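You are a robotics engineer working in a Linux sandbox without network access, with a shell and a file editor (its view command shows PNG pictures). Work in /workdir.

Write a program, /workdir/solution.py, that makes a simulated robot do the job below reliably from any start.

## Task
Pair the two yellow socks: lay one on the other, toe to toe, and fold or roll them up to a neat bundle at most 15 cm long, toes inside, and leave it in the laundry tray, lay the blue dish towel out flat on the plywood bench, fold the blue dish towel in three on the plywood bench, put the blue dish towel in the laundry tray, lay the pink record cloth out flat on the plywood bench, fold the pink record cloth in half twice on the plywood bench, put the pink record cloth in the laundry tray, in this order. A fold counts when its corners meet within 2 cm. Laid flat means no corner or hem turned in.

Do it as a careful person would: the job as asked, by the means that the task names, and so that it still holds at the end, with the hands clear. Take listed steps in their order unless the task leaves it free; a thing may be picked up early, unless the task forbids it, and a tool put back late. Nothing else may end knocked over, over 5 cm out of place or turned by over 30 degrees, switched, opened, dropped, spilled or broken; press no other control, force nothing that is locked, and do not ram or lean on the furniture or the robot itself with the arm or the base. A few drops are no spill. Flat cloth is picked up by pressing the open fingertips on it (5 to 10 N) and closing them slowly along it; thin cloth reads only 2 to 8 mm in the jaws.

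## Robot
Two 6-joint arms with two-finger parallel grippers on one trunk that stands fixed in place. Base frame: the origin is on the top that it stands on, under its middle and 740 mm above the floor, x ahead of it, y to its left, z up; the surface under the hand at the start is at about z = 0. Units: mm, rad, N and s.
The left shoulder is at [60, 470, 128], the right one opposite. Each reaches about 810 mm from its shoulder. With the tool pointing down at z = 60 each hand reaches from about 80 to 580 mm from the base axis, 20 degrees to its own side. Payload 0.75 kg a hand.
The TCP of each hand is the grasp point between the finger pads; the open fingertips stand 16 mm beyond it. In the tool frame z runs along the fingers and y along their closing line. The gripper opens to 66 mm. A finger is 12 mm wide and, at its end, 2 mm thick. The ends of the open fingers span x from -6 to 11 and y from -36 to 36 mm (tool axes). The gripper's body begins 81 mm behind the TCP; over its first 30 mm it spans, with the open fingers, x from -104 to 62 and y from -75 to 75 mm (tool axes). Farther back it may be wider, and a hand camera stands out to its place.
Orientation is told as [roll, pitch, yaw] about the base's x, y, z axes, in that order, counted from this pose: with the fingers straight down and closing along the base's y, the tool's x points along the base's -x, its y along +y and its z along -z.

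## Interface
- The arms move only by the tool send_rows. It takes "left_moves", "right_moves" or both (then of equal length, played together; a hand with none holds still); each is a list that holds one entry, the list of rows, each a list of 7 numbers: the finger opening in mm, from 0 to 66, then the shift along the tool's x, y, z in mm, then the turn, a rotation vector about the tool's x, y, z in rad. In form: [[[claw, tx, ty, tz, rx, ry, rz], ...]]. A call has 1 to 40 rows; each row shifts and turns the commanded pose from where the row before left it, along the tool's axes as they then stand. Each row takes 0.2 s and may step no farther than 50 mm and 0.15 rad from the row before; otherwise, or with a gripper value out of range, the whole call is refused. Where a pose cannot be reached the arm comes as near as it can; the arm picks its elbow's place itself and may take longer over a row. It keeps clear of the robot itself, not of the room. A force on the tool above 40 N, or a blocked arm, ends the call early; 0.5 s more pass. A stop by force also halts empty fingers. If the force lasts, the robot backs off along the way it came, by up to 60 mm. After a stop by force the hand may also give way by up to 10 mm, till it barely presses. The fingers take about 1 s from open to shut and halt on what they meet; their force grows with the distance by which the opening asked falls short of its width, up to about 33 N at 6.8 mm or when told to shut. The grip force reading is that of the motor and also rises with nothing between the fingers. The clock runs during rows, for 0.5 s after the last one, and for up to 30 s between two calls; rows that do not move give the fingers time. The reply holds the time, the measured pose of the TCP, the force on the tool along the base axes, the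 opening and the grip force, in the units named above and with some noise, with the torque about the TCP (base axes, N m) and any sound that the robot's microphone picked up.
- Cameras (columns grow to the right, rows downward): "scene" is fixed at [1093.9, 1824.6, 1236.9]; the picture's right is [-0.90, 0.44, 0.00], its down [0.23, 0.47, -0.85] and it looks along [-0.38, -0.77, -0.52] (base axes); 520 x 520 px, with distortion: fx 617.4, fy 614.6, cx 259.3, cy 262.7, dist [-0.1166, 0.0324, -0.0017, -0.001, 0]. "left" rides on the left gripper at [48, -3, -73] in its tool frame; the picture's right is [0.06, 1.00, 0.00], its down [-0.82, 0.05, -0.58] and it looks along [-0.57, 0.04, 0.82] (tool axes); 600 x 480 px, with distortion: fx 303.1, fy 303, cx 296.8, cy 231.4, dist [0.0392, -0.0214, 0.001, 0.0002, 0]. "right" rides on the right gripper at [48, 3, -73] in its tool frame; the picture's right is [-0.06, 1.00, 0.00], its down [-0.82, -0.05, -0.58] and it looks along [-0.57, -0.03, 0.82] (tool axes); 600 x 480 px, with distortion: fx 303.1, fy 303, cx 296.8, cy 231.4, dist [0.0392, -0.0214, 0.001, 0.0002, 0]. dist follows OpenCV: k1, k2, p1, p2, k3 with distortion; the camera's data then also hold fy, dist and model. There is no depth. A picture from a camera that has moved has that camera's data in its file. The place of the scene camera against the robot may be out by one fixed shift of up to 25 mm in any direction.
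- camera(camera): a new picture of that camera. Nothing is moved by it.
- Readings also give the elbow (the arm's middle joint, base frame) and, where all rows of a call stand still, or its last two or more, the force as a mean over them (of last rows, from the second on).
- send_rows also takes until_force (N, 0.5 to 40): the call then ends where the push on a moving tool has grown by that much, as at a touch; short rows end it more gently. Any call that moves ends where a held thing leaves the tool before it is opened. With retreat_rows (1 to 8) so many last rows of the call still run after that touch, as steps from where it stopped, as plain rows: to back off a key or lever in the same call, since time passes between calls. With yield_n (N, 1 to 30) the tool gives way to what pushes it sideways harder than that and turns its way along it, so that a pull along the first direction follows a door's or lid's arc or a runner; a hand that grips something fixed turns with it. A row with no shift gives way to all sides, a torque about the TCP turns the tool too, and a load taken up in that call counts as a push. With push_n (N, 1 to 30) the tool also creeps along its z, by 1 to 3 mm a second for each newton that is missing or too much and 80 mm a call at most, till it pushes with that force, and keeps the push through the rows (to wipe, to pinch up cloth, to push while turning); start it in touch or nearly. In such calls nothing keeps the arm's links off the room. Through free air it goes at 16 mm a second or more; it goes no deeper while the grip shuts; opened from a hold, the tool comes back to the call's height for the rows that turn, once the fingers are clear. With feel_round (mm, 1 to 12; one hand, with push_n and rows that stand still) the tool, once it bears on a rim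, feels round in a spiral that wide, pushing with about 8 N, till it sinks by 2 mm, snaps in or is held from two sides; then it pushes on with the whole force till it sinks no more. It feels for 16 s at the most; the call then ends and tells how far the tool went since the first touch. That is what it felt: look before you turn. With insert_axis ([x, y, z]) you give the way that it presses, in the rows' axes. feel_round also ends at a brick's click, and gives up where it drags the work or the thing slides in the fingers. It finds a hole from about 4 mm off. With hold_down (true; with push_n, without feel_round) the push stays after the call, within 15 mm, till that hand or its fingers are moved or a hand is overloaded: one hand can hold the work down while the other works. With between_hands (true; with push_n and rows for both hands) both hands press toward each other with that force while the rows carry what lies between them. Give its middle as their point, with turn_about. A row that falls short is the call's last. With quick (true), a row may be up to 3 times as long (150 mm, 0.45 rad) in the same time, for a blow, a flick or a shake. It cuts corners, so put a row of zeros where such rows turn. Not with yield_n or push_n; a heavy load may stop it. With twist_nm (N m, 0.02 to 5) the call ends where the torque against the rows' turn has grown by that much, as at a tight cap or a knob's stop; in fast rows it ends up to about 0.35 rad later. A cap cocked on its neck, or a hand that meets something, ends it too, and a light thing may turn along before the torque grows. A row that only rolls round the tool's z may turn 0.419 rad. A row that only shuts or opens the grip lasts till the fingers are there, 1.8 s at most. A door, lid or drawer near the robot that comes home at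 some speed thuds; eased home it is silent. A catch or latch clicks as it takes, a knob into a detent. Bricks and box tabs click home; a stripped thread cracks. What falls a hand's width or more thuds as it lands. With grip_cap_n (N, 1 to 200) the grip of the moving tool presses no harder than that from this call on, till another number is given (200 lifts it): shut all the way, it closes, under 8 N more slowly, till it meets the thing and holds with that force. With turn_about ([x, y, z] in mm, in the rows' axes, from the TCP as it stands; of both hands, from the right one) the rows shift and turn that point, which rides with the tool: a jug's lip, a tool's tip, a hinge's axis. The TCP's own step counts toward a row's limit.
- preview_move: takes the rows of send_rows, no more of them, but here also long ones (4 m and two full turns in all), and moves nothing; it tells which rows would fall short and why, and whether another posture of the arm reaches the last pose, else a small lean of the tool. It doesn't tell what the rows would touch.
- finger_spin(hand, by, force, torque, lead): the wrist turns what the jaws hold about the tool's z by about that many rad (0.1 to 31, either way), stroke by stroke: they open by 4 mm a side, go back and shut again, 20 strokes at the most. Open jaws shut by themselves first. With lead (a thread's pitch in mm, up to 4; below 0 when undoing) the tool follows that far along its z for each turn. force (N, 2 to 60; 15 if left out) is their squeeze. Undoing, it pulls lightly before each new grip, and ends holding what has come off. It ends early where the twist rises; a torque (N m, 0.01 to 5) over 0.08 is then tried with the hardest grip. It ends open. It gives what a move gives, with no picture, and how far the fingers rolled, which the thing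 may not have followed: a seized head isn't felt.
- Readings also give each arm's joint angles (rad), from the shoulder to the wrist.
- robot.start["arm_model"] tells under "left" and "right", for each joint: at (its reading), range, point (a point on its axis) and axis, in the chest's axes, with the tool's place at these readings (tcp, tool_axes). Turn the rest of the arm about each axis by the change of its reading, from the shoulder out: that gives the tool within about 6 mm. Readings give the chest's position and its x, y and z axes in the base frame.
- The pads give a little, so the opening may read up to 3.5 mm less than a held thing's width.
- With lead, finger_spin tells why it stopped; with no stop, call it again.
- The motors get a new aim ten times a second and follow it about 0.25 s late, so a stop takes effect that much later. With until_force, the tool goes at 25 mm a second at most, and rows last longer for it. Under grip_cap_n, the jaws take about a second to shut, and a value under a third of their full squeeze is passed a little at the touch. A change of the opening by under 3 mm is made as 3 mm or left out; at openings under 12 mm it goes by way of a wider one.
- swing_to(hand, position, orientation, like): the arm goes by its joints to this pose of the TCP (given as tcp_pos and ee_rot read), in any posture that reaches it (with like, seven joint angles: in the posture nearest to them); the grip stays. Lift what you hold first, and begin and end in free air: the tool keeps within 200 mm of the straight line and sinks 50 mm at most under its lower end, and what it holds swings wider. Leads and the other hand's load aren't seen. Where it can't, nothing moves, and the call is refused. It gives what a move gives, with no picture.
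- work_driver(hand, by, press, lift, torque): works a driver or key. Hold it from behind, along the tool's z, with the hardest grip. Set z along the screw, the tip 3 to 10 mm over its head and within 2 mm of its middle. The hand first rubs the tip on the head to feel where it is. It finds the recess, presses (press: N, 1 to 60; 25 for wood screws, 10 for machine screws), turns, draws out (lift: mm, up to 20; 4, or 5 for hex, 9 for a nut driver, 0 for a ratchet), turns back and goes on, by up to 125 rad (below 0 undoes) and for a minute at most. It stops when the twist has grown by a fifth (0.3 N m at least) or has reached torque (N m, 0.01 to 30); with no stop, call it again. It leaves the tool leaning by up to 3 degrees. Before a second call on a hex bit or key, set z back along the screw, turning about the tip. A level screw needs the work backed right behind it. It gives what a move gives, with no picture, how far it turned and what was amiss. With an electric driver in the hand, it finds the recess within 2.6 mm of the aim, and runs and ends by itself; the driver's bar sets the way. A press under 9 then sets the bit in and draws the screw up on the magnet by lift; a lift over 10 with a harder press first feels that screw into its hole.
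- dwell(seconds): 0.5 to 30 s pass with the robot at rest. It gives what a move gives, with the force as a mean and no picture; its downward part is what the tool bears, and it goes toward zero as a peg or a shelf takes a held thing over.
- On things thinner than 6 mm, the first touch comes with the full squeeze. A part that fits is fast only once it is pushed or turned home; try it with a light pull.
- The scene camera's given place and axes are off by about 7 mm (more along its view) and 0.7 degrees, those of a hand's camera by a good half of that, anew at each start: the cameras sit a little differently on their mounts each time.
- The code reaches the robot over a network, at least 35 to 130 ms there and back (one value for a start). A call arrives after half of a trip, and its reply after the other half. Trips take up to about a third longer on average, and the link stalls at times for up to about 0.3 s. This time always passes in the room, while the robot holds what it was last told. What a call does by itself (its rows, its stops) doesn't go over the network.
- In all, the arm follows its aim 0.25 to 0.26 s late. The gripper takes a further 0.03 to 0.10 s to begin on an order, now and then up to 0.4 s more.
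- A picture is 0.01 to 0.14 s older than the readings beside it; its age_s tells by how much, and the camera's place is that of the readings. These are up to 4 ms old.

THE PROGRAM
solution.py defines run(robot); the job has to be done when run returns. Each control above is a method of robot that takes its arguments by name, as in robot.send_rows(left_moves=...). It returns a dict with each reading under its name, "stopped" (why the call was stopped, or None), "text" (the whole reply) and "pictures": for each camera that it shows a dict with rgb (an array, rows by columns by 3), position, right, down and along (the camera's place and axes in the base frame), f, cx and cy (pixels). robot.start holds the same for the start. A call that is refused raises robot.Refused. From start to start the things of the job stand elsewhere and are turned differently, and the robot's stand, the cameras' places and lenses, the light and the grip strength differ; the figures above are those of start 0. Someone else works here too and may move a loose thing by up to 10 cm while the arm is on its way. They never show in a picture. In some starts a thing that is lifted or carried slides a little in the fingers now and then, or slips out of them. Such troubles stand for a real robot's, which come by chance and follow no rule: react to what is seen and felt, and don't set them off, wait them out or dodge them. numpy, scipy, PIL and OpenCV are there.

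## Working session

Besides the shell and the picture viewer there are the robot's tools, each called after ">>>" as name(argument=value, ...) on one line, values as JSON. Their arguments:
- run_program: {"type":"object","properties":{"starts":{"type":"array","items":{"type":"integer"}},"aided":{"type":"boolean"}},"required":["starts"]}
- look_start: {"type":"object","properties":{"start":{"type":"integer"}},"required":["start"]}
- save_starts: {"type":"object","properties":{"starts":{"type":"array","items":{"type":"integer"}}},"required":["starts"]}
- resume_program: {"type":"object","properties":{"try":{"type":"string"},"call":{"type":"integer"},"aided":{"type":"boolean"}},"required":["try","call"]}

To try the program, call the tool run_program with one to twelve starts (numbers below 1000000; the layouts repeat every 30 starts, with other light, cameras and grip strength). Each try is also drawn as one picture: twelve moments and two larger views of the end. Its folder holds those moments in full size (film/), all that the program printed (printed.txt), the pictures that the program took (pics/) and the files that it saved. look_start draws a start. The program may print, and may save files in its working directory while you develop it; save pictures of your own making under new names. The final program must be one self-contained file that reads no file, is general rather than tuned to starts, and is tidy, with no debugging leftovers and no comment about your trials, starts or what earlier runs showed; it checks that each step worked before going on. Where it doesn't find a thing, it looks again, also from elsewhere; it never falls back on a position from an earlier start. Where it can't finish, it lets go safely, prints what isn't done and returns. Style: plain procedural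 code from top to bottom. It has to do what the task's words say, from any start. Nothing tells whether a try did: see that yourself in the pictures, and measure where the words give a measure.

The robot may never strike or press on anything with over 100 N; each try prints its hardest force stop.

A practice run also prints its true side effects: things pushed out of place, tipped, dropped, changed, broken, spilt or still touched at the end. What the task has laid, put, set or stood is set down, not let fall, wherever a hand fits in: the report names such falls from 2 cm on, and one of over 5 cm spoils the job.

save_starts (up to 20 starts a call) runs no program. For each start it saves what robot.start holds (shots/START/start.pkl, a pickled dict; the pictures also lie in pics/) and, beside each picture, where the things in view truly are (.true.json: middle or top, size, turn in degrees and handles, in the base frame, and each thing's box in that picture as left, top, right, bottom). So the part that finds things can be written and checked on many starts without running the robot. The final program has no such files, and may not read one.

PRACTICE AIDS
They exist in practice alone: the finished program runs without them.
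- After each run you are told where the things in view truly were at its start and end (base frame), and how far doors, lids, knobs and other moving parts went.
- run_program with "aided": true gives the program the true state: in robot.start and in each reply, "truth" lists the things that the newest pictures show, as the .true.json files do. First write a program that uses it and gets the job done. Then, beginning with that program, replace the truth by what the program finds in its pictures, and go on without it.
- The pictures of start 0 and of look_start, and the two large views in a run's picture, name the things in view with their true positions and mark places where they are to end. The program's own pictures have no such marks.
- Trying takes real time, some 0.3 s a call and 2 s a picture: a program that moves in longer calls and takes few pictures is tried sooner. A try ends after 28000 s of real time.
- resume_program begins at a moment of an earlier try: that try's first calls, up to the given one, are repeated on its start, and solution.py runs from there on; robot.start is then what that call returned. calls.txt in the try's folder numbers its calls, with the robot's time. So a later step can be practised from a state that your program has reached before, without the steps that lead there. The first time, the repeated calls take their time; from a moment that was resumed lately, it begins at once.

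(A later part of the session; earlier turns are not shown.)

```bash
cd /workdir/dev; cat e_cloth.py
```

```text
# ---------------------------------------------------------------- laying a cloth out flat

# A fold is the way it goes, the share of the length at which the corners land, its hands, and the size it leaves.
TOWEL = dict(name='blue dish towel', colour='blue', width=277.0, length=402.0, lane=10.0, place=(-80, 0),
             folds=[(vec(1, 0), 0.66, HANDS, (268, 280)), (vec(-1, 0), 0.98, HANDS, (137, 282))])
RECORD_CLOTH = dict(name='pink record cloth', colour='pink', width=259.0, length=259.0, lane=60.0, place=(85, -52),
                    folds=[(vec(-1, 0), 0.99, HANDS, (130, 264)), (vec(0, -1), 1.01, ['left'], (130, 134))])
TRAILS = {'right': (vec(190, 140), vec(0.6, -0.8)), 'left': (vec(450, 200), vec(-0.55, -0.83))}
PARKING = vec(290, -420)


def share_of(cloth, shape):
    return shape['area'] / (cloth['width'] * cloth['length'])


def hem_grip(shape, end, along, inward):
    """A grip on a hem as near to its end as the cloth lies under the finger."""
    for inset in INSET + np.arange(0, 31, 5):
        at = end + inset * along + DEPTH * inward
        if shape['mask'][cell_of(at - 10 * along)]:
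            return at, inward
    return tip_grip(shape, end)


def hem_grips(shape, box):
    """Grips at both corners of the hem at which a box begins."""
    return [hem_grip(shape, box[0, j], unit(box[0, 1 - j] - box[0, j]), unit(box[1, j] - box[0, j])) for j in (0, 1)]


def holds_on(cloth, shape):
    """The ways to hold a cloth in two places, each with its cost: best are the two corners of a short hem."""
    width, length, line = cloth['width'], cloth['length'], shape['line']
    options = []
    if share_of(cloth, shape) > 0.85:
        for way in (vec(1, 0), vec(0, 1), vec(0, -1), vec(-1, 0)):
            box = box_of(shape, way)
            options.append((2 + 3 * (sides_of(box)[1].mean() > width + 50), hem_grips(shape, box)))
    for a, b in permutations([c for c in corners_of(shape) if c['angle'] < 2.15], 2):
        arc = np.roll(line, -a['index'], 0)[:(b['index'] - a['index']) % len(line)]
        span, along = norm(b['at'] - a['at']), unit(b['at'] - a['at'])
        if len(arc) > len(line) / 2 or span < 175:
            continue
        bulge = cross(arc - a['at'], along)
        lines = (0, width), (1, length), (2.5, np.hypot(width, length))
        cost = min([cost + abs(full - span) / 60 for cost, full in lines if span < full + 14], default=9)
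        cost += min(bulge.max(), 120) / 40 + max(-bulge.min() - 20, 0) / 15 + sum(max(c['angle'] - 1.75, 0) / 0.2 for c in (a, b))
        inward = across(along)
        options.append((cost, [hem_grip(shape, c['at'], way, inward) if c['inward'] @ inward > 0.4 else tip_grip(shape, c['at'])
                               for c, way in ((a, along), (b, -along))]))
    return options


def best_hold(cloth, shape, shun):
    """The most promising two-handed hold, with the turn that brings the hands abreast; None if none is any good."""
    best, least = None, 7.0
    for cost, pair in sorted(holds_on(cloth, shape), key=lambda option: option[0]):
        cost += 1.2 * sum(any(norm(at - p) < 70 for p in shun) for at, inward in pair)
        for left, right in (pair, pair[::-1]):
            span = left[0] - right[0]
            turn = wrap(np.pi / 2 - angle_of(span))
            room = norm(span) - 90 * max(abs(inward @ unit(span)) for at, inward in pair)
            if cost < least and abs(turn) < 1.85 and room > 140:
                total = cost + 0.4 * abs(turn) + effort('left', left) + effort('right', right)
                if total < least:
                    best, least = ({'left': left, 'right': right}, turn), total
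    log('RES hold', round(least, 1), best)  #DEV
    return best


def lay(cloth, shape, grips, turn):
    """Lifts a cloth with both hands, pulls it taut and lays it out, held hem first; returns where it was let go."""
    def abreast(x, z):
        # A cloth that is held by its long side goes to the right, where both hands will reach its short hem.
        y = min(cloth['lane'] if gap < width + 10 else -70, tray_edge() - 60 - gap / 2)
        return {h: pose((x, y + SIDE[h] * gap / 2), z, yaws[h], (0, -SIDE[h] * lean_for(gap))) for h in HANDS}

    if not take(shape, grips, dict.fromkeys(grips, turn)):
        return [at for at, inward in grips.values()]
    width, length, gap = cloth['width'], cloth['length'], hand_gap() + 3
    yaws = {h: np.clip(S['aim'][h][3] + turn + SIDE[h], -2.1, 2.1) - SIDE[h] for h in HANDS}
    inward = {h: turned(grips[h][1], turn) for h in HANDS}
    if abs(gap + 2 * INSET - width) > 12 and carry(*hoist(abreast(270, 300))):
        gap = stretch(np.hypot(width, length) - 60)
    hang = (length if gap < width + 10 else width) - DEPTH
    run = min(hang + (35 if abs(gap + 2 * INSET - width) < 20 else 110), 390)
    away = (inward['left'] + inward['right'])[0] < 0.5
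    if not away and TUNE['flip']: away = True; inward = {h: v * vec(-1, 1) for h, v in inward.items()}; log('RES flipped')  #DEV
    places = abreast(155 + run if away else 190, 7)
    log('RES lay', 'away' if away else 'toward', round(gap), run)  #DEV
    if not spread(places, vec(run if away else -run, 0), hang):
        return []
    stroke({h: (p[:2] + 18 * inward[h] - vec(0, 5 * SIDE[h]), inward[h]) for h, p in places.items()})
    return [p[:2] for p in places.values()]


def flaws_of(cloth, shape, slack):
    """Where a cloth that lies nearly flat falls short of its full outline: by how much, and a grip to stroke from."""
    box = box_of(shape, vec(1, 0))
    sizes = np.array(sides_of(box))
    full = vec(cloth['length'], cloth['width'])[::1 if sizes[0].mean() > sizes[1].mean() else -1]
    axes = unit((box[1] - box[0]).sum(0)), unit((box[:, 1] - box[:, 0]).sum(0))
    flaws = []
    for u, v in np.ndindex(5, 5):
        inward = vec((u == 0) - (u == 4), (v == 0) - (v == 4))
        if inward.any():
            along, beside = vec(4 - u, u) / 4, vec(4 - v, v) / 4
            at = beside @ (along @ box.swapaxes(0, 1))
            dent = 0 if shape['mask'][cell_of(at)] else np.linalg.norm(shape['line'] - at, axis=1).min()
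            short = (np.abs(inward) * (full - [beside @ sizes[0], along @ sizes[1]])).max()
            way = unit(inward @ axes)
            flaws.append((max(dent + 1, short), at + max(48, 2 * dent + 14) * way, way))
    worst = []
    for size, at, way in sorted(flaws, key=lambda flaw: -flaw[0]):
        if size > 11 + slack and all(norm(at - grip[0]) > 100 for _, grip in worst):
            worst.append((size, (at, way)))
    log('RES flat?', sizes.round(0).tolist(), round(max(f[0] for f in flaws), 1), [g[1][0].round(0).tolist() for g in worst])  #DEV
    return worst


def flatten(cloth, shape):
    """Lifts, lays and strokes a cloth again and again, till it lies flat with its length away from the robot."""
    shun, widest, in_vain, slack, stroked = [], 0.0, 0, 0.0, False
    for attempt in range(32):
        share = share_of(cloth, shape)
        note(f"flatten {attempt} share {share:.2f}", cloth['colour'])  #DEV
        if share > 0.85:
            box, flaws = box_of(shape, vec(1, 0)), flaws_of(cloth, shape, slack)
            handy = (sides_of(box)[0].mean() > cloth['length'] - 50 and unit(box[1, 0] - box[0, 0])[0] > 0.92
                     and abs(shape['centre'][1] - cloth['lane']) < 70 and 125 < box[..., 0].min() and box[..., 0].max() < 630)
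            if handy and not flaws:
                return shape
            if flaws and flaws[0][0] < 45 and not stroked:
                for size, grip in flaws[:5]:
                    stroke({handier(grip): grip})
                shape, stroked = find(cloth['colour'], overview(shape['centre'][1]))[0], True
                slack += 1.5
                continue
        in_vain, widest = (0 if share > min(widest + 0.04, 0.85) else in_vain + 1), max(widest, share)
        hold = best_hold(cloth, shape, shun) if in_vain < 3 and share > 0.38 else None
        if hold:
            shun = lay(cloth, shape, *hold)
        else:
            hand, grip = best_tip(shape, ('right', 'left'), shun)
            start, way = TRAILS[hand]
            hang = np.hypot(cloth['width'], cloth['length']) - DEPTH - 20
            run = way * min(hang + 110, 540 if hand == 'right' else 420)
            shun, widest = [start + run if trail(shape, hand, grip, start + run, run, hang) else grip[0]], 0.0
        shape, stroked = find(cloth['colour'], overview(cloth['lane'] - 30 if hold else -110))[0], False
    raise GiveUp('the %s does not lie flat' % cloth['name'])


# ---------------------------------------------------------------- folding a cloth and putting it away

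def fold(shape, way, share, hands):
    """Folds one end of a cloth along `way`, so that its corners land at that share of its length; returns it anew."""
    depth, opening, tilt = (DEPTH, 52, 0.0) if len(hands) == 2 else (PILE_DEPTH, OPEN, 0.035)
    for attempt in range(4):
        box = box_of(shape, way)
        spans = box[1] - box[0]
        if len(hands) == 2:
            order = np.argsort(-box[0, :, 1])
            grips, shifts = dict(zip(hands, [hem_grips(shape, box)[j] for j in order])), dict(zip(hands, spans[order]))
        else:
            inward = unit(spans.sum(0))
            grips, shifts = {hands[0]: (box[0].mean(0) + depth * inward, inward)}, {hands[0]: spans.mean(0)}
        log('RES fold', box.reshape(4, 2).round(0).tolist())  #DEV
        if take(shape, grips, dict.fromkeys(grips, 0.0), opening, 0, tilt):
            places = {h: raised(shifted(S['aim'][h], share * shifts[h] - 2 * depth * grips[h][1]), 10) for h in hands}
            if flip({h: leaning_back(h, p, grips[h][1]) for h, p in places.items()}):
                if TUNE['look']: judge('unstroked', find(shape['colour'], overview(shape['centre'][1]), 5.0)[0])  #DEV
                stroke({h: (p[:2] - 18 * grips[h][1] - vec(0, 5 * SIDE[h]), -grips[h][1]) for h, p in places.items()})
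            return find(shape['colour'], overview(shape['centre'][1]), 5.0)[0]
        shape = find(shape['colour'], overview(shape['centre'][1]), shape['height'])[0]
    return shape


def has_size(shape, size):
    """Whether a folded cloth has the size and the square outline that it has when its corners meet."""
    miss = size_of(shape) - np.sort(size)
    judge(f"size {size_of(shape)} fill {shape['area'] / size_of(shape).prod():.2f}", shape)  #DEV
    return TUNE['lax'] or -24 < miss.min() and miss.max() < 26 and shape['area'] > 0.82 * size_of(shape).prod()


def fold_away(cloth, pics):
    """Lays a cloth out flat, folds it and puts it in the tray; begins anew where a step comes out badly."""
    shape = find(cloth['colour'], pics, 8.0)[0]
    for attempt in range(4):
        shape = flatten(cloth, shape)
        for way, share, hands, size in cloth['folds']:
            shape = fold(shape, way, share, hands)
            if not has_size(shape, size):
                break
        else:
            shape = put_in_tray(shape, *cloth['place'])
            if has_size(shape, size) and lies_in_tray(shape):
                return
    raise GiveUp('the %s does not stay folded' % cloth['name'])


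def park(cloth, pics):
    """Moves a heap to the far right, out of the way of the other things."""
    for attempt in range(4):
        shape = find(cloth['colour'], pics, 12.0)[0]
        if shape['line'][:, 1].max() < -270:
            break
        grip = min(middle_grips(shape), key=lambda g: effort('right', g) + abs(g[1][0]))
        if take(shape, {'right': grip}, {'right': 0.0}, 60, top=50):
            place = moved_to('right', PARKING, 30)
            set_down(hoist({'right': raised(place, 230)}) + [{'right': raised(place, 50)}], {'right': place}, 60)
        pics = look_at(PARKING) + look_at(shape['centre'])
```

```bash
cd /workdir/dev; cat f_sock.py g_run.py build.py x6.py x8.py seq.py
```

```text
# ---------------------------------------------------------------- the socks

SOCK_DEPTH, PAIR_DEPTH, SOCK_HEIGHT = 40.0, 46.0, 5.0
NEAR_LANE, FAR_LANE = 175.0, 390.0


def find_socks(pics):
    """The socks, told apart even where they just touch; one patch only where they overlap."""
    found = find('yellow', pics, SOCK_HEIGHT, 2)
    if sum(s['area'] for s in found) < 30000 and len(found) == 1:
        found = find('yellow', survey(), SOCK_HEIGHT, 2)
    whole = found[0]
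    room = ndimage.distance_transform_edt(whole['mask']) * CELL
    for waist in range(6, 34, 3) if len(found) == 1 and whole['area'] > 33000 else ():
        labels, count = ndimage.label(room > waist)
        cores = 1 + np.argsort(-np.bincount(labels.ravel())[1:])[:2]
        if count > 1 and (labels == cores[1]).sum() > 30:
            first, second = (ndimage.distance_transform_edt(labels != k) for k in cores)
            return [{**whole, **shape_of(whole['mask'] & part, whole['known'])} for part in (first <= second, first > second)]
    return found


def ends_of(shape):
    """By hand, the end of a long thing on its side and the way from there into the thing; None for a heap."""
    line, body = shape['line'], GRID[shape['mask']]
    tips = [shape['centre']]
    for turn in range(3):
        tips.append(line[np.linalg.norm(line - tips[-1], axis=1).argmax()])
    if norm(tips[-1] - tips[-2]) < 260:
        return None
    ends = []
    for tip in sorted(tips[-2:], key=lambda p: -p[1]):
        near = body[np.linalg.norm(body - tip, axis=1) < 140]
        inward = unit(near.mean(0) - tip)
        for turn in range(3):
            along = near @ inward - (near @ inward).min()
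            first, second = (near[np.abs(along - depth) < 18].mean(0) for depth in (36, 80))
            inward = unit(second - first)
        ends.append((first - (first @ inward - (near @ inward).min()) * inward, inward))
    return dict(zip(HANDS, ends))


def deep_in(end, depth):
    return end[0] + depth * end[1], end[1]


def bend_of(shape):
    """The middle of a flat sock at its heel, and the way in which the heel juts out."""
    ends = ends_of(shape)
    normal = across(unit(ends['left'][0] - ends['right'][0]))
    off = (shape['line'] - ends['left'][0]) @ normal
    heel = np.abs(off).argmax()
    bulge = normal * np.sign(off[heel])
    return shape['line'][off * np.sign(off[heel]) > abs(off[heel]) - 6].mean(0) - 40 * bulge, bulge


def lies_across(sock):
    """Whether a sock lies stretched out from left to right."""
    ends = ends_of(sock)
    return bool(ends) and ends['left'][0][1] - ends['right'][0][1] > 265 and 18000 < sock['area'] < 34000


def is_flat(sock, slack=0.0):
    """Whether a sock lies stretched out from left to right, with no twist in it."""
    if not lies_across(sock) or sock['area'] < 23500 - 500 * slack:
        return False
    room = ndimage.distance_transform_edt(sock['mask']) * CELL
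    labels = ndimage.label(room > 25 - slack)[0]
    cores = [set(labels[np.linalg.norm(GRID - deep_in(end, 55)[0], axis=-1) < 25]) - {0} for end in ends_of(sock).values()]
    return bool(cores[0] & cores[1])


def ribbing(pic, end):
    """How clearly a picture shows lengthwise ribs, about 8 mm apart, near the end of a sock."""
    steps = np.arange(-32, 32) * 0.8
    along, over = np.meshgrid(*[np.fft.fftfreq(64, 0.8)] * 2, indexing='ij')
    ribs = (np.abs(np.hypot(along, over) - 0.125) < 0.03) & (np.abs(along) < 0.7 * np.abs(over))
    peaks = []
    for depth in (18, 32):
        flat = end[0] + (depth + steps[:, None, None]) * end[1] + steps[None, :, None] * across(end[1])
        u, v = project(pic, np.dstack([flat, np.full((64, 64), SOCK_HEIGHT)]))
        rgb = cv2.remap(pic['rgb'].astype(np.float32), u, v, cv2.INTER_LINEAR) + 2
        grey = np.log(rgb[..., :2].sum(-1))
        inside = ndimage.binary_erosion(likeness(cv2.GaussianBlur(rgb, (0, 0), 2), pic['hand'], 'yellow') > 0, iterations=3)
        fine = np.clip(grey - cv2.GaussianBlur(grey, (0, 0), 3), -0.05, 0.05) * inside
        peaks.append(np.abs(np.fft.fft2(fine * np.outer(np.hanning(64), np.hanning(64))))[ribs].max())
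    return max(peaks)


def toe_hand(sock):
    """The hand on whose side the toe lies: the other end shows the ribs of the cuff."""
    ends = ends_of(sock)
    views = stances({h: deep_in(end, 25) for h, end in ends.items()}, dict.fromkeys(HANDS, 0.0))
    ribs = {pic['hand']: ribbing(pic, ends[pic['hand']]) for pic in look({h: backed(p, 150) for h, p in views.items()})}
    t = min(D['truth']['yellow sock'], key=lambda t: norm(xy(t['centre']) - sock['centre']))  #DEV
    log('RES ribs', {h: round(float(v), 1) for h, v in ribs.items()}, 'true toe', min(HANDS, key=lambda h: norm(ends[h][0] - xy(t['own_corners'][0]))))  #DEV
    return min(ribs, key=ribs.get)


def cuff_of(sock):
    """The end of a sock that shows the ribs of the cuff, however it lies; None if none does."""
    if ends_of(sock):
        return ends_of(sock)[other(toe_hand(sock))]
    pic, line = look_at(sock['centre'])[0], sock['line']
    ends = np.array([(line[i], across(unit(line[(i + 8) % len(line)] - line[i - 8]))) for i in range(0, len(line), 5)])
    ribs = ndimage.uniform_filter1d([ribbing(pic, end) for end in ends], 5, mode='wrap')
    at, inward = ndimage.uniform_filter1d(ends, 5, axis=0, mode='wrap')[ribs.argmax()]
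    log('RES cuff', at, inward, ribs.max().round(1), np.median(ribs).round(1))  #DEV
    return (at, unit(inward)) if ribs.max() > 8.5 else None


def move_sock(sock, goals, bulge, z):
    """Lifts a sock by both ends and lays them on the goals, turning it over if its heel should jut the other way."""
    ends = ends_of(sock)
    over = np.pi * np.sign(bulge[0]) * (bend_of(sock)[1] @ bulge < 0)
    turns = {h: wrap(angle_of(goals[h][1]) - angle_of(ends[h][1])) - SIDE[h] * over for h in HANDS}
    grips = {h: off_rim(deep_in(ends[h], SOCK_DEPTH), 58) for h in HANDS}
    if None in grips.values():
        trail_sock(sock, FAR_LANE, 'left')
        return False
    if not take(sock, grips, turns, 58, top=15):
        return False
    depths = {h: norm(grips[h][0] - ends[h][0]) for h in HANDS}
    places = {h: moved_to(h, deep_in(goals[h], depths[h])[0], z, turns[h]) for h in HANDS}

    def stage(off, height):
        return {h: raised(shifted(p, off * bulge), z + height) for h, p in places.items()}
    legs = [{**stage(off, height), 'speed': 150} for off, height in ((85, 100), (50, 55), (8, 16))]
    if not set_down(hoist(stage(100, 140)) + [{'rows': 2}] + legs, places, 34):
        return False
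    stroke({h: deep_in(goals[h], depths[h] + 15) for h in HANDS}, z)
    return True


def trail_sock(sock, lane, side, shun=None):
    """Draws a sock out along a lane toward a hand's side: by its cuff, or by a tip away from the places to shun."""
    cuff = cuff_of(sock) if shun is None else None
    grip = cuff and off_rim(deep_in(cuff, SOCK_DEPTH))
    if not grip or min(effort(h, grip) for h in HANDS) == np.inf:
        grip = best_tip(sock, HANDS, shun or ())[1]
    hand = 'left' if effort('left', grip) < 2 else handier(grip)
    goal = vec(lane, SIDE[side] * (min(215, tray_edge() - 40) if hand == side else 145))
    trail(sock, hand, grip, goal, vec(0, 385 * SIDE[side]), 315)
    return goal


def gap_between(a, b):
    """How far each cell of the second patch lies from the first."""
    return ndimage.distance_transform_edt(~a['mask'])[b['mask']] * CELL


def stack_socks(pics):
    """Lays one sock flat in the middle of the bench and the other on it, toe to toe; returns the pair and its toe side."""
    toe, last, slack = None, vec(0, 0), 0.0
    for attempt in range(24):
        socks = sorted(find_socks(pics), key=lambda s: (is_flat(s, slack) and s['centre'][0] > NEAR_LANE + 60, s['centre'][0]))
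        base, second = socks[-1], socks[0]
        shun = [last] if attempt % 4 == 3 else None
        note(f"socks {[(int(s['area']), is_flat(s, slack), s['centre'].round(0).tolist()) for s in socks]} toe {toe}", 'sock')  #DEV
        if len(socks) == 1:
            lane = FAR_LANE if base['line'][:, 0].min() < NEAR_LANE + 30 else NEAR_LANE
            toe, last = None, trail_sock(base, lane, 'left', [last])
        elif not is_flat(base, slack):
            toe, last, slack = None, trail_sock(base, FAR_LANE, 'left', shun), slack + 2
        else:
            toe = toe or toe_hand(base)
            ends, (bend, bulge) = ends_of(base), bend_of(base)
            middle = (ends['left'][0] + ends['right'][0]) / 2
            turn = wrap(np.pi / 2 - angle_of(ends['left'][0] - ends['right'][0]))
            goal = vec(FAR_LANE - 40 * np.sign(bulge[0]), min(40 * SIDE[toe], tray_edge() - 225))
            if norm(goal - middle) + 100 * abs(turn) > (60 if gap_between(base, second).min() > 30 else 25):
                goals = {h: (goal + turned(at - middle, turn), turned(inward, turn)) for h, (at, inward) in ends.items()}
                toe = toe if move_sock(base, goals, turned(bulge, turn), 8) else None
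            elif not lies_across(second) or toe_hand(second) != toe:
                last = trail_sock(second, NEAR_LANE, other(toe), shun)
            elif move_sock(second, ends, bulge, 12):
                pair = find('yellow', overview(), 8.0)[0]
                note(f"paired {pair['area']} {base['area']} {(gap_between(base, pair) > 22).sum() * 4}", 'sock')  #DEV
                if lies_on(pair, base):
                    return pair, toe
                toe = None
        pics = overview(60)
    raise GiveUp('the socks do not lie on each other')


def lies_on(pair, base):
    """Whether two socks together cover little more than the lower one did."""
    return ends_of(pair) is not None and (gap_between(base, pair) > 22).sum() * CELL ** 2 < 600


def fold_socks(pair, toe):
    """Folds the feet onto the legs and the cuffs over the feet; returns the bundle, or what came of it."""
    for attempt in range(4):
        ends = ends_of(pair)
        if not ends:
            break
        grip, cuff = deep_in(ends[toe], PAIR_DEPTH), ends[other(toe)][0]
        leg = unit(cuff - bend_of(pair)[0])
        turn = wrap(angle_of(leg) - angle_of(grip[1]))
        if take(pair, {toe: grip}, {toe: turn}, 64, 15, 0.07):
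            flip({toe: moved_to(toe, cuff - (PAIR_DEPTH + TUNE['short']) * leg, 20, turn)}, 40)
        pair = find('yellow', overview(), 14.0)[0]
        note(f"foot folded {size_of(pair)}", 'sock')  #DEV
    for attempt in range(4):
        width, length = size_of(pair)
        if not (width < 125 and 175 < length < 255):
            break
        grip, behind = end_grip(pair, -leg, PAIR_DEPTH)
        hand = other(toe)
        if take(pair, {hand: grip}, {hand: 0.0}, 64, 25, 0.07):
            goal = grip[0] + (behind - PAIR_DEPTH + TUNE['over']) * grip[1]
            if flip({hand: moved_to(hand, goal, 28)}, 40):
                if TUNE['look']: note(f"unstroked {size_of(find('yellow', overview(), 25.0)[0])}", 'sock')  #DEV
                stroke({hand: (goal - 18 * grip[1], -grip[1])}, 30)
        pair = find('yellow', overview(), 22.0)[0]
        note(f"bundle {size_of(pair)}", 'sock')  #DEV
    return pair


def is_bundle(shape):
    width, length = size_of(shape)
    return TUNE['lax'] or length < 152 and width < 125


def pair_socks(pics):
    """Makes a bundle of the socks and puts it in the tray; begins anew where a step comes out badly."""
    for attempt in range(4):
        bundle = fold_socks(*stack_socks(pics))
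        if is_bundle(bundle):
            bundle = put_in_tray(bundle, 85, 88, top=45)
            note(f"in tray {size_of(bundle)} {beyond_rim(bundle['line'], S['tray']).max():.0f}", 'sock')  #DEV
            if is_bundle(bundle) and lies_in_tray(bundle):
                return
        pics = survey()
    raise GiveUp('the socks do not stay in a bundle')


# ---------------------------------------------------------------- the job

def run(robot):
    to_do = ['the socks, paired, in the tray', 'the dish towel, folded, in the tray', 'the record cloth, folded, in the tray']
    begin(robot)
    try:
        pics = survey()
        calibrate(pics)
        learn_bench(pics)
        find_tray(pics)
        heap = find(TOWEL['colour'], pics, 12.0)[0]['centre']
        park(RECORD_CLOTH, pics)
        pair_socks(overview(60))
        to_do.pop(0)
        for cloth, place in ((TOWEL, heap), (RECORD_CLOTH, PARKING)):
            fold_away(cloth, look_at(place))
            to_do.pop(0)
    except (GiveUp, robot.Refused) as reason:
        print('Stopped: %s. Not done: %s.' % (reason, '; '.join(to_do)))
        put_down(HANDS)
    move({h: raised(S['aim'][h], 260) for h in HANDS}, {h: rest(h) for h in HANDS})
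import sys,pickle,numpy as np,glob,os,json,base64,re,cv2
parts=[a for a in sys.argv[1:] if '=' not in a]
if len(parts)==1: parts='a_arm b_cam d_see c_hand e_cloth f_sock z_dev x_common'.split()+parts
opt=dict(a.split('=',1) for a in sys.argv[1:] if '=' in a)
src=''.join(open(f'/workdir/dev/{p}.py').read() for p in parts)
src+='\nREF='+open('/workdir/dev/ref.json').read()+'\n'
if 'state' in opt:
    st={}
    for key in opt['state'].split(','):
        run,v=key.split(':'); f=sorted(glob.glob(f'/workdir/runs/{run}/v*.pkl'))[int(v)-1 if int(v)>0 else int(v)]
        d=pickle.load(open(f,'rb')); n=d['n']+d.get('n0',0)
        t=[float(l.split()[1]) for l in open(f'/workdir/runs/{run}/calls.txt') if l.split()[0]==str(n)]
        st[key]=(base64.b64encode(pickle.dumps((d['S'],d['truth'],n,[]))),np.r_[d['S']['sent']['left'][0],d['S']['sent']['right'][0]].round().tolist(),t[0]); print(key,'resume at call',n,t)
    src+='STATE='+repr(st)+'\n'
if 'tune' in opt: src+='TUNE.update('+opt['tune']+')\n'
open('/workdir/solution.py','w').write(src)
def main(robot):
    s, pics = setup(robot); D['cap'] = 470
    TUNE.update(look=1, lax=1); log('RES', s, TUNE)
    order = 'sbp' if s in (9, 13, 26, 2) else 'bp' if s in (10, 15, 18, 21) else 'pb'
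    if order[0] != 'p': park(RECORD_CLOTH, pics)
    if order[0] != 's': clear_socks()
    for k in order:
        if k == 's': pair_socks(overview(60))
        else: fold_away(TOWEL if k == 'b' else RECORD_CLOTH, look_at(xy(truth('blue' if k == 'b' else 'pink')['centre'])))
        log('RES done', k, S['last']['time_s'])
def main(robot):
    key, pics = restore(robot); TUNE.update(lax=1); log('RES', TUNE)
    cloth = RECORD_CLOTH
    shape = find('pink', overview(60))[0]
    for way, share, hands, size in cloth['folds'][TUNE.get('first', 0):TUNE.get('last', 9)]:
        shape = fold(shape, way, share, hands); has_size(shape, size)
    if TUNE.get('last', 9) > 2:
        has_size(put_in_tray(shape, *cloth['place']), size)
import re,glob,sys,numpy as np
for d in sorted(glob.glob('/workdir/runs/%s_start*'%sys.argv[1]),key=lambda d:int(d.split('start')[1])):
    out=[]
    for l in open(d+'/log.txt'):
        w=l.split()
        if l.startswith('RES flatten'): out.append('%s(v%s)'%(w[4],w[6]))
        elif l.startswith('RES flat?'): out.append('{'+l[10:].split(']]')[0].replace('.0','').replace('[','').replace(']','').replace(' ','')+' '+l.split(']]')[1].split()[0]+'}')
        elif l.startswith('RES stretch'): out.append('s%s>%s'%(w[2],w[3]))
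        elif l.startswith('RES lay'): out.append('<%s %s>'%(w[2],w[3]))
        elif l.startswith('RES trail'): out.append('<trail>')
        elif l.startswith('RES fold'): out.append('FOLD')
        elif l.startswith('RES socks'): out.append('socks(v%s)'%re.search(r'view (\d+)',l).group(1))
        elif l.startswith('RES pinch') and '-> 0.0' in l: out.append('MISS')
        elif l.startswith('RES') and w[1] in 'lost doubted high travel unreachable paired foot bundle in done'.split(): out.append(w[1].upper()+(' '+w[3] if w[1]=='done' else ''))
        elif 'stopped in' in l and 'force on the tool' in l: out.append('FORCE')
    print(d.split('_')[-1],' '.join(out),'\n')
```

```bash
cd /workdir/dev; cat z_dev.py x_common.py mos.py r.sh x7.py dry.py; python seq.py 022
```

```text
import time, pickle
np.set_printoptions(precision=2, suppress=True, linewidth=200)
D = dict(n=0, t=time.time(), f=open('log.txt', 'w'), pics=[], truth={})
def log(*a):
    print(*a, file=D['f'], flush=True)
KNOWN=('time_s','left_','right_','chest','left joints','right joints')
def trace_move(hands, sent, n):
    r = S['last']; D['n'] += 1
    log(f"[{D['n']}] rows={n} t={r['time_s']} real={time.time()-D['t']:.0f} {r['stopped'] or ''}", *[l for l in r['text'].split('\n') if not l.startswith(KNOWN)],
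        *[f"| {h[0]} {where(h)[:3].round(0)} {where(h)[3:]} lag{(read_pose(h)[0]-sent[h][0]).round(0)} Fz={r[h+'_contact_force'][2]} op={r[h+'_opening']}/{r[h+'_gripper_force']}" for h in hands])
    keep_truth(r)
    if r['time_s'] > D.get('cap', 1e9): raise SystemError('time cap')
def keep_truth(r):
    for t in r.get('truth') or []:
        D['truth'].setdefault(t['name'], [])
    seen = {}
    for t in r.get('truth') or []: seen.setdefault(t['name'], []).append(t)
    D['truth'].update(seen)
def trace_snap(hand, r):
    D['n'] += 1; keep_truth(r); log(f"[{D['n']}] cam {hand}")
def truth(name, k=0):
    return [v for n, v in D['truth'].items() if name in n][0][k]
def tlog(name):
    for n, v in D['truth'].items():
        if name in n:
            for t in v: log('    TRUE', n, 'c', t['centre'], 'own', t['own_corners'], 'open', t['lies_open'], 'top', t['top_z'])
def keep(tag, pics):
    D['pics'].append(1)
    with open(f"v{len(D['pics']):03d}_{tag}.pkl", 'wb') as f:
        pickle.dump(dict(pics=[dict({k: v for k, v in p.items() if isinstance(k, str)}, rgb=cv2.imencode('.png', p['rgb'])[1]) for p in pics], truth=dict(D['truth']), n=D['n'], n0=D.get('n0', 0),
                     S={k: v for k, v in S.items() if k not in ('robot', 'last', 'free')}), f)

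import traceback
TUNE = dict(look=0, lax=0, short=40, over=10, tilt=0.6, ramp=0.35, back=55, flip=0)
def run(robot):
    try: main(robot)
    except Exception: log(traceback.format_exc()); log('RES crashed', traceback.format_exc().split('\n')[-2]); print('crashed, see log')
    log('RES end wall', time.strftime('%H:%M:%S'))
def setup(robot):
    begin(robot); keep_truth(robot.start)
    pics = survey(); calibrate(pics); learn_bench(pics); keep('survey', pics); find_tray(pics)
    return REF.get(round(float(robot.start['pictures']['scene']['position'][0]), 1), 0), pics
def corners(name): return np.array(truth(name)['own_corners'])
def xy(t): return vec(*t[:2])
def state(h): return f"{S['last'][h+'_opening']}/{S['last'][h+'_gripper_force']}"
def note(tag, name):
    log('RES', tag, 'view', len(D['pics']), 't', S['last']['time_s'], *[f"{np.array(t['own_corners']).astype(int).tolist()} open {t['lies_open']} top {t['top_z']}" for n, v in D['truth'].items() if name in n for t in v])
def judge(tag, shape):
    box = box_of(shape, vec(1, 0)); c = box.reshape(4, 2)
    off = [(xy(p) - min(c, key=lambda q: norm(q - xy(p)))).round(0).astype(int).tolist() for p in corners(shape['colour'])]
    note(f"{tag} sides {np.array(sides_of(box)).round(0).tolist()} off {off}", shape['colour'])
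def dump(h, p, goal, z=50):
    T = stance(h, p, bearing(h, p)); travel({h: raised(T, 110)}); pinch({h: T}, {h: vec(0, 0)}, 60, 40)
    carry({h: pose(p, 260, S['aim'][h][3]), 'speed': 400}, {h: pose(goal, 300, 0), 'speed': 400}, {h: pose(goal, z, 0), 'speed': 300}); let_go([h], 60)
def clear_socks():
    for t in list(D['truth']['yellow sock']):
        p = (xy(t['neck']) + xy(t['own_corners'][1])) / 2 if t['lies_open'] > 0.9 else xy(t['centre']); dump('left', p, in_tray(85, 90))
def restore(robot):
    import base64
    key = min(STATE, key=lambda k: norm(STATE[k][1] - vec(*robot.start['left_tcp_pos'], *robot.start['right_tcp_pos'])) + abs(STATE[k][2] - robot.start['time_s']))
    old, D['truth'], D['n0'], pics = pickle.loads(base64.b64decode(STATE[key][0])); log('RES restored', key, 'wall', time.strftime('%H:%M:%S'))
    for p in pics: p['rgb'] = cv2.imdecode(p['rgb'], 1)
    S.clear(); S.update(old); S.update(robot=robot, last=robot.start)
    f = np.full((480, 600), 255, np.uint8)
    for o in FINGER_OUTLINES: cv2.fillPoly(f, [np.array(o)], 0)
    S['free'] = dict(left=f, right=f); return key, pics
def peek(tag, hands=HANDS):
    for h in hands:
        D['k'] = D.get('k', 0) + 1
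        im = np.ascontiguousarray(snap(h)['rgb'][60:330, 130:460, ::-1])
        cv2.putText(im, f"{tag} {h[0]} {state(h)} z{where(h)[2]:.0f}", (3, 14), 0, 0.5, (0, 0, 255), 1); cv2.imwrite(f"p{D['k']:03d}.png", im)
"""mos.py RUN_DIR name lo hi [scale] [step]: top-view mosaics of the saved looks with the true corners"""
import sys,glob; sys.path.insert(0,'/workdir/dev')
from off import *
G=parts('a_arm','b_cam','d_see'); free(G)
def one(f,name,k,box):
    d=load(G,f); m=mosaic(G,d['pics']); m=np.clip(255*(m/255.)**0.75,0,255).astype(np.uint8)
    m=cv2.resize(m,None,fx=k,fy=k,interpolation=cv2.INTER_CUBIC)
    for n,v in d['truth'].items():
        if name in n:
            for t in v:
                for i,c in enumerate(t.get('own_corners',[])):
                    cv2.circle(m,tuple(px(G,c,k).tolist()),3,(255,0,0),1); cv2.putText(m,str(i),tuple((px(G,c,k)+[4,-3]).tolist()),0,0.4,(255,0,0),1)
    a,b=px(G,box[:2],k),px(G,box[2:],k); m=np.ascontiguousarray(m[a[1]:b[1],a[0]:b[0]])
    cv2.putText(m,f.split('/')[-2][4:]+' '+f.split('/')[-1][:4],(3,14),0,0.5,(0,255,0),1); return m
if __name__=='__main__':
    name=sys.argv[1]; k=float(sys.argv[2]); box=[60,-330,700,330]; ims=[]
    for a in sys.argv[3:]:
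        if a.startswith('box='): box=[float(v) for v in a[4:].split(',')]; continue
        run,sel=a.split(':'); fs=sorted(glob.glob(f'/workdir/runs/{run}/v*.pkl'))
        idx=[]
        for s in sel.split(','):
            if '-' in s[1:]: lo,hi=s.split('-'); idx+=list(range(int(lo),min(int(hi),len(fs))+1))
            else: idx.append(int(s) if int(s)>0 else len(fs)+1+int(s))
        ims+=[one(fs[i-1],name,k,box) for i in idx]
    tile(ims,min(len(ims),max(1,1900//ims[0].shape[1])))
#!/bin/bash
cd /workdir; date; d=${2:-$(ls -t runs | head -1)}; echo $d; grep -E "RES|TRUE|stopped in|Error|File" runs/$d/log.txt | grep -v "RES down\|RES {" | sed 's/: the force on the tool.*//' | cut -c1-250; python3 dev/pk.py $d ${1:-6} 2>/dev/null
def main(robot):
    s, pics = setup(robot); TUNE.update(look=1, lax=1)
    sh = find('blue', overview())[0]
    lay(TOWEL, sh, *best_hold(TOWEL, sh, []))
    lay(TOWEL, sh, *best_hold(TOWEL, sh, [vec(200, -110), vec(200, 130)]))
    lay(TOWEL, sh, *best_hold(TOWEL, sh, [vec(520, -110), vec(520, 130)]))
    lay(TOWEL, sh, dict(left=(vec(200, 100), vec(1, 0)), right=(vec(200, -80), vec(1, 0))), 0.0)
    p = find('pink', pics)[0]; print(cuff_of(p))
"""dry run against a kinematic stand-in with a still, painted bench, to catch crashes"""
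import sys,pickle,json,os,numpy as np,runpy,cv2
from scipy.spatial.transform import Rotation as Rot
s=sys.argv[1]; st=pickle.load(open(f'/workdir/shots/{s}/start.pkl','rb'))
st['truth']=json.load(open(f'/workdir/shots/{s}/pics/000_scene.true.json'))['things']
os.makedirs('/tmp/dry',exist_ok=True); os.chdir('/tmp/dry')
g=runpy.run_path('/workdir/solution.py'); G=g['run'].__globals__
R0=np.diag([-1.,1,-1])
bench=np.zeros((900,1400,3),np.uint8); bench[:]=(190,160,115)
def paint(pts,c): cv2.fillPoly(bench,[np.int32([(y+700,x) for x,y in pts])],c)
paint([(280,280),(630,280),(630,600),(280,600)],(225,225,225))
for a in sys.argv[2:]:
    if a=='blue': paint([(160,-130),(560,-130),(560,145),(160,145)],(60,100,160)); paint([(250,-200),(330,-200),(330,-380),(250,-380)],(175,95,115))
    if a=='pink': paint([(190,-65),(440,-65),(440,185),(190,185)],(175,95,115))
    if a=='heap': paint([(520,-180),(620,-240),(600,-400),(550,-447),(500,-330)],(60,100,160)); paint([(250,-200),(330,-170),(350,-380),(250,-380)],(175,95,115))
    if a=='sock':
        paint([(250,-200),(330,-200),(330,-380),(250,-380)],(175,95,115))
        cv2.polylines(bench,[np.int32([(y+700,x) for x,y in [(420,-165),(330,-51),(400,120)]])],False,(200,160,50),75)
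        cv2.polylines(bench,[np.int32([(y+700,x) for x,y in [(170,-30),(180,230)]])],False,(200,160,50),65)
def frames(r,h): return np.array(r[h+'_tcp_pos'],float),Rot.from_euler('xyz',r[h+'_ee_rot']).as_matrix()@R0
class Robot:
    Refused=RuntimeError
    def __init__(s): s.start=st; s.r=dict(st,text='')
    def send_rows(s,**k):
        r=dict(s.r)
        for h in ('left','right'):
            for row in k.get(h+'_moves',[[]])[0]:
                m=3 if k.get('quick') else 1
                assert np.linalg.norm(row[1:4])<=50*m and np.linalg.norm(row[4:])<=0.15*m and 0<=row[0]<=66,row
                p,R=frames(r,h); p=p+R@row[1:4]; R=R@Rot.from_rotvec(row[4:]).as_matrix()
                r[h+'_tcp_pos']=p; r[h+'_ee_rot']=Rot.from_matrix(R@R0).as_euler('xyz'); q=G['inverse'](h,p,R); q[[0,3,5]]*=-G['SIDE'][h]
                r[h+'_joint angles']=np.insert(q,2,0); r[h+'_opening']=max(row[0],2); r[h+'_contact_force']=[0,0,10]; r[h+'_gripper_force']=20*(row[0]==0)
        r['time_s']=round(r['time_s']+0.55+0.2*len(k.get('left_moves',k.get('right_moves'))[0]),1); s.r=r; return r
    def camera(s,camera):
        if camera=='scene': return st
        c=dict(st['pictures'][camera]); p0,R_0=frames(st,camera); p,R=frames(s.r,camera); M=R@R_0.T
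        c['position']=p+M@(np.array(c['position'])-p0)
        for k in ('right','down','along'): c[k]=M@c[k]
        u,v=np.meshgrid(np.arange(600.),np.arange(480.)); d=((u-c['cx'])/c['f'])[...,None]*c['right']+((v-c['cy'])/c['f'])[...,None]*c['down']+c['along']
        P=c['position']+d*(c['position'][2]/np.maximum(-d[...,2:],1e-3)); c['dist']=[0]*5
        c['rgb']=cv2.remap(bench,np.float32(P[...,1]+700),np.float32(P[...,0]),1)
        return dict(pictures={camera:c},truth=st['truth'])
def cal(p):
    f=np.full((480,600),255,np.uint8)
    for o in G['FINGER_OUTLINES']: cv2.fillPoly(f,[np.array(o)],0)
    G['S']['free']=dict(left=f,right=f)
G['calibrate']=cal; G['keep']=lambda*a:0
def lw(p): G['S']['wood']={h:np.log(np.array([192,117])/162) for h in ('left','right')}
G['learn_bench']=lambda p:(lw(p),G['S'].update(bench=np.ones((410,650),bool)))
g['run'](Robot())
start2 socks(v13) socks(v17) <trail> socks(v22) PAIRED FOOT DOUBTED BUNDLE BUNDLE IN DONE 184.3 0.21(v46) <trail> 0.47(v50) s419>453 <away 433> 0.62(v53) FORCE s351>375 <toward 355> 1.02(v57) {271,274,401,419 9.0} FORCE s233>236 <toward 233> 0.94(v60) {393,389,265,267 13.2} 0.94(v63) {391,390,266,264 13.4} <away 240> 0.92(v68) {385,383,267,263 19.2} 0.92(v72) {388,388,266,260 17.0} <toward 235> 0.90(v76) {369,390,249,273 33.2} 

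start9 socks(v10) socks(v15) <trail> socks(v20) PAIRED FOOT BUNDLE IN DONE 189.7 0.21(v41) <trail> 0.33(v44) <trail> 0.41(v47) <toward 255> 0.63(v51) FORCE s314>361 <away 341> 0.96(v55) {249,283,414,390 27.7} 0.97(v58) {254,283,412,396 23.6} <toward 246> 0.99(v62) {410,399,274,270 13.2} 0.99(v65) {409,400,274,270 14.4} FORCE s229>233 <away 229> 1.00(v69) {407,404,274,271 9.0} FOLD FOLD 

start10 0.23(v12) <trail> 0.42(v15) s395>442 <toward 422> 0.59(v20) FORCE s162>180 <away 162> 0.45(v23) <toward 244> 0.48(v28) s186>442 <away 422> 0.58(v31) <trail> 0.34(v34) <trail> MISS 0.35(v37) <trail> 0.47(v41) s409>443 <away 423> 0.61(v44) s221>295 <toward 275> LOST 0.36(v48) <trail> 0.44(v51) s323>442 <toward 422> 0.58(v55) s386>442 <toward 422> FORCE 0.56(v59) s169>442 <away 422> 

start13 socks(v9) socks(v14) <trail> socks(v19) PAIRED FOOT BUNDLE IN DONE 190.8 0.22(v39) <trail> 0.52(v42) s395>442 <away 422> 0.63(v45) FORCE s192>201 <toward 192> 0.72(v49) FORCE s157>184 <away 164> 0.76(v53) FORCE s172>182 <toward 172> 0.94(v57) {437,365,237,306 39.6} 0.96(v61) {445,372,237,309 39.8} FORCE s226>245 <away 226> 0.98(v66) {385,389,272,280 17.3} 1.02(v70) {404,407,274,282 15.2} 

start15 0.21(v12) <trail> 0.40(v15) FORCE s161>241 <toward 221> 0.74(v18) <away 235> 0.86(v23) {352,364,268,268 49.9} <toward 239> 0.95(v26) {413,387,265,266 15.0} 0.96(v28) {411,394,265,265 14.6} FORCE s221>230 <away 221> 0.96(v33) {382,405,273,270 20.3} 0.96(v37) {384,407,269,274 25.4} FORCE s233>246 <toward 233> 0.94(v42) {412,386,243,280 34.4} 0.94(v45) {409,384,250,274 27.5} FORCE s227>230 <away 227> 0.93(v50) {388,373,275,269 28.6} 0.93(v54) {393,372,275,270 29.7} FORCE s231>247 <toward 231> 

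start16 0.32(v3) <trail> 0.44(v6) s189>320 <toward 300> FORCE 0.48(v11) FORCE s253>285 <toward 265> 0.50(v14) s273>320 <toward 300> FORCE 0.47(v18) <trail> 0.24(v21) <trail> MISS 0.25(v24) <trail> 0.45(v28) FORCE s157>195 <away 175> 0.94(v32) {238,264,263,242 21.3} 0.94(v35) {237,261,262,244 21.8} <toward 224> 1.01(v38) {255,261,261,258 10.9} FOLD FOLD 0.24(v57) <trail> 0.33(v60) <trail> 0.43(v64) FORCE s150>196 <toward 176> 

start18 0.21(v9) <trail> 0.36(v12) <trail> MISS 0.36(v15) <trail> 0.47(v18) FORCE s169>202 <away 182> 0.83(v23) FORCE s365>372 <toward 365> 0.98(v27) {270,270,394,411 10.3} FORCE s381>395 <away 381> 0.98(v31) {269,268,403,401 13.5} 0.98(v34) {267,270,407,397 9.7} FORCE s385>394 <toward 385> FORCE 0.96(v38) {269,248,402,415 29.3} 0.96(v41) {279,244,395,410 33.2} FORCE s376>387 <away 376> 0.98(v45) {268,265,406,401 11.9} FORCE s387>393 <toward 387> 0.99(v49) {269,267,407,413 9.8} FORCE s378>395 <away 378> 0.91(v52) {251,245,406,400 32.2} 0.90(v54) {245,250,406,397 32.0} s383>439 <toward 419> LOST 0.21(v59) <trail> 

start19 0.27(v3) <trail> 0.31(v6) <trail> 0.71(v10) <toward 216> 0.81(v14) <away 219> 0.93(v18) {227,254,260,261 32.1} 0.94(v21) {228,255,259,262 31.0} <toward 219> 0.94(v25) {224,262,258,265 34.6} 0.96(v28) {223,268,260,266 36.3} <away 232> 0.97(v32) {264,232,262,263 27.2} 0.97(v35) {264,234,260,264 27.8} <toward 218> 0.96(v39) {244,244,260,267 15.9} 0.98(v42) {240,259,259,267 18.8} <away 230> 0.99(v46) {244,257,261,266 15.4} FOLD FOLD DONE 456.2 0.21(v69) <trail> 

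start21 0.21(v12) <trail> 0.46(v15) FORCE s287>361 <toward 341> 0.44(v20) s220>281 <toward 261> LOST 0.24(v24) <trail> 0.37(v28) <trail> 0.37(v31) <trail> 0.58(v34) FORCE s212>216 <toward 212> 0.99(v38) {409,405,266,274 16.2} 0.99(v41) {410,408,267,274 14.2} <away 234> 0.94(v46) {419,373,276,249 28.8} 0.93(v50) {410,373,277,246 30.9} FORCE s225>224 <toward 225> 0.99(v54) {409,405,268,273 12.2} FOLD FOLD DONE 459.2 0.16(v78) <trail> 

start22 0.25(v3) <trail> 0.57(v7) MISS 0.54(v11) MISS 0.50(v15) <trail> 0.70(v19) s290>324 <away 304> 0.64(v22) <toward 233> 1.04(v25) {250,265,268,273 10.3} FOLD MISS FOLD MISS FOLD MISS FOLD MISS FOLD 0.39(v52) <trail> 0.40(v55) MISS 0.40(v59) FORCE s159>280 <away 260> 0.85(v62) <toward 222> 0.98(v65) {237,252,273,262 22.3} 0.97(v67) {235,254,270,261 24.1} MISS 0.96(v70) {228,252,275,262 30.6} 

start25 0.29(v3) <trail> 0.43(v6) FORCE s151>156 <away 151> 0.49(v9) FORCE s162>169 <away 162> 0.48(v12) FORCE s193>209 <toward 193> 0.52(v15) MISS 0.49(v19) <trail> 0.60(v22) s298>332 <toward 312> FORCE 0.47(v27) s280>320 <toward 300> 0.48(v32) s271>320 <toward 300> FORCE 0.42(v37) <trail> 0.28(v40) <trail> 0.30(v43) <trail> 0.47(v47) FORCE s193>219 <away 199> 0.92(v50) {240,240,271,237 22.5} 0.94(v53) {246,250,267,241 18.4} <toward 223> 1.01(v57) {253,256,267,262 14.1} 

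start26 socks(v12) socks(v16) <trail> socks(v21) PAIRED FOOT DOUBTED BUNDLE BUNDLE DOUBTED IN DONE 186.8 0.22(v48) <trail> 0.40(v51) FORCE s173>238 <away 218> 0.91(v56) {421,359,297,235 43.0} 0.92(v60) {414,362,295,238 39.5} <toward 249> 1.03(v65) {396,414,279,289 21.6} 1.01(v69) {391,406,279,289 21.2} <away 257> 0.94(v74) {371,365,282,287 36.9} 0.95(v78) {375,366,283,287 36.0} <toward 241> 0.94(v83) {362,395,252,302 39.8} 
```

```bash
cd /workdir/dev; grep -h -E "RES (paired|foot|bundle|unstroked|in tray)" ../runs/022_start{9,13,26,2}/log.txt | cut -c1-260; ls ../runs/022_start9/v0{2,3}*.pkl | xargs -n1 basename | tr '\n' ' '
```

```text
RES paired 29420.0 28156.0 0 view 24 t 118.2 [[413, -193, 5], [292, -42, 1], [389, 155, 2], [445, 119, 3]] open 1.0 top 13.0 [[410, -194, 16], [288, -47, 14], [397, 134, 8], [422, 107, 7]] open 0.91 top 24.0
RES foot folded [ 94.64 224.89] view 27 t 135.8 [[404, 68, 30], [298, -51, 2], [385, 151, 2], [443, 118, 4]] open 0.62 top 30.0 [[407, 88, 27], [293, -51, 13], [393, 131, 8], [421, 105, 7]] open 0.51 top 32.0
RES unstroked [ 94.89 125.29] view 30 t 151.9 [[380, -6, 15], [300, -46, 1], [346, -5, 54], [364, -16, 68]] open 0.34 top 68.0 [[358, -36, 32], [294, -48, 11], [329, -31, 47], [365, -24, 47]] open 0.28 top 57.0
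RES bundle [ 97.18 123.19] view 32 t 161.2 [[381, -4, 14], [300, -44, 1], [338, -11, 50], [369, -28, 57]] open 0.34 top 57.0 [[356, -36, 26], [294, -46, 12], [327, -35, 40], [362, -30, 38]] open 0.29 top 41.0
RES in tray [119.16 265.66] -12 view 38 t 189.7 [[611, 357, 11], [471, 485, 5], [476, 528, 30], [529, 508, 28]] open 0.74 top 40.0 [[597, 355, 21], [464, 478, 6], [468, 522, 19], [506, 508, 23]] open 0.74 top 34.0
RES unstroked sides [[271.0, 271.0], [277.0, 272.0]] off [[127, -4], [105, -11], [-10, 10], [-3, 13]] view 73 t 446.1 [[415, -125, 13], [416, 145, 17], [571, 144, 5], [555, -124, 1]] open 0.67 top 18.0
RES paired 31276.0 28320.0 0 view 23 t 121.0 [[342, 192, 8], [463, 39, 1], [364, -161, 2], [306, -122, 8]] open 1.0 top 14.0 [[354, 193, 12], [473, 35, 12], [368, -152, 9], [336, -125, 6]] open 0.92 top 20.0
RES foot folded [ 98.83 233.76] view 26 t 138.3 [[380, -86, 27], [458, 43, 1], [367, -159, 2], [307, -122, 8]] open 0.6 top 30.0 [[382, -101, 17], [471, 36, 6], [370, -150, 8], [337, -124, 6]] open 0.54 top 21.0
RES unstroked [ 99.38 116.24] view 29 t 153.7 [[397, -22, 15], [452, 30, 1], [425, 35, 49], [373, 52, 32]] open 0.31 top 49.0 [[420, 0, 21], [466, 23, 5], [438, 41, 32], [392, 47, 26]] open 0.31 top 42.0
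RES bundle [ 99.87 115.36] view 31 t 163.1 [[390, -29, 16], [446, 25, 1], [426, 33, 38], [364, 46, 27]] open 0.32 top 43.0 [[414, -4, 21], [459, 19, 5], [434, 35, 26], [386, 40, 23]] open 0.32 top 42.0
RES in tray [100.05 100.31] -34 view 37 t 190.8 [[493, 490, 20], [555, 529, 5], [550, 524, 41], [503, 561, 42]] open 0.31 top 48.0 [[521, 500, 24], [570, 515, 5], [553, 526, 24], [510, 555, 28]] open 0.31 top 43.0
RES paired 31924.0 28624.0 0 view 25 t 114.2 [[341, 182, 9], [473, 36, 1], [376, -165, 2], [318, -128, 10]] open 1.0 top 15.0 [[356, 178, 11], [483, 33, 10], [377, -156, 10], [348, -127, 6]] open 0.94 top 20.0
RES foot folded [ 95.68 227.18] view 28 t 129.3 [[368, -95, 25], [465, 43, 7], [381, -162, 2], [320, -129, 10]] open 0.57 top 35.0 [[375, -113, 22], [477, 37, 8], [383, -154, 8], [350, -127, 5]] open 0.53 top 28.0
RES bundle [ 96.12 231.48] view 31 t 133.0 [[368, -95, 25], [465, 43, 7], [381, -162, 2], [320, -129, 10]] open 0.57 top 35.0 [[375, -113, 22], [477, 37, 8], [383, -154, 8], [350, -127, 5]] open 0.53 top 28.0
RES unstroked [ 95.44 130.87] view 34 t 148.6 [[396, 9, 20], [465, 39, 3], [426, 8, 44], [380, 29, 42]] open 0.33 top 54.0 [[423, 5, 22], [478, 32, 6], [443, 22, 36], [395, 32, 29]] open 0.32 top 40.0
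RES bundle [ 96.35 128.14] view 36 t 157.2 [[394, 5, 19], [464, 36, 3], [423, 5, 42], [378, 22, 43]] open 0.34 top 47.0 [[421, 1, 23], [477, 29, 6], [443, 18, 34], [390, 27, 28]] open 0.31 top 39.0
RES in tray [ 93.9  101.71] -46 view 45 t 186.8 [[511, 502, 24], [568, 541, 5], [541, 507, 41], [499, 523, 47]] open 0.31 top 52.0 [[537, 495, 27], [590, 531, 8], [562, 513, 32], [507, 525, 32]] open 0.31 top 42.0
RES paired 28700.0 27988.0 0 view 26 t 114.0 [[346, -211, 3], [473, -39, 4], [357, 150, 3], [312, 113, 4]] open 1.0 top 13.0 [[363, -207, 14], [442, -54, 5], [367, 124, 23], [353, 99, 22]] open 0.77 top 27.0
RES foot folded [ 96.35 212.99] view 29 t 130.4 [[358, 53, 31], [472, -41, 3], [359, 149, 2], [312, 113, 5]] open 0.64 top 38.0 [[356, 95, 31], [442, -52, 11], [371, 124, 21], [351, 96, 23]] open 0.43 top 43.0
RES bundle [ 97.48 217.87] view 32 t 134.4 [[358, 53, 31], [472, -41, 3], [359, 149, 2], [312, 113, 5]] open 0.64 top 38.0 [[356, 95, 31], [442, -52, 11], [371, 124, 21], [351, 96, 23]] open 0.43 top 43.0
RES unstroked [101.46 116.32] view 35 t 149.1 [[385, -4, 19], [472, -34, 2], [418, -17, 53], [365, -39, 47]] open 0.39 top 54.0 [[403, -27, 28], [442, -49, 6], [430, -23, 40], [385, -31, 27]] open 0.27 top 44.0
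RES bundle [101.67 117.5 ] view 37 t 157.9 [[380, 4, 19], [469, -29, 2], [426, -22, 43], [359, -31, 39]] open 0.42 top 48.0 [[398, -22, 26], [438, -43, 6], [426, -18, 37], [378, -22, 25]] open 0.27 top 41.0
RES in tray [ 88.93 126.17] -12 view 43 t 184.3 [[473, 556, 24], [538, 484, 5], [512, 516, 41], [446, 528, 45]] open 0.39 top 52.0 [[482, 526, 30], [504, 481, 10], [512, 520, 35], [465, 530, 29]] open 0.29 top 44.0
v020_find.pkl v021_look.pkl v022_look.pkl v023_look.pkl v024_find.pkl v025_look.pkl v026_look.pkl v027_find.pkl v028_look.pkl v029_look.pkl v030_find.pkl v031_look.pkl v032_find.pkl v033_look.pkl v034_look.pkl v035_look.pkl v036_look.pkl v037_look.pkl v038_find.pkl v039_look.pkl 
```

```bash
cd /workdir/dev; python mos.py sock 1.7 box=230,-260,540,240 022_start9:24,27,32 022_start13:23,26,31 022_start26:25,28,36 022_start2:26,29,37
```

```text
(no output)
```

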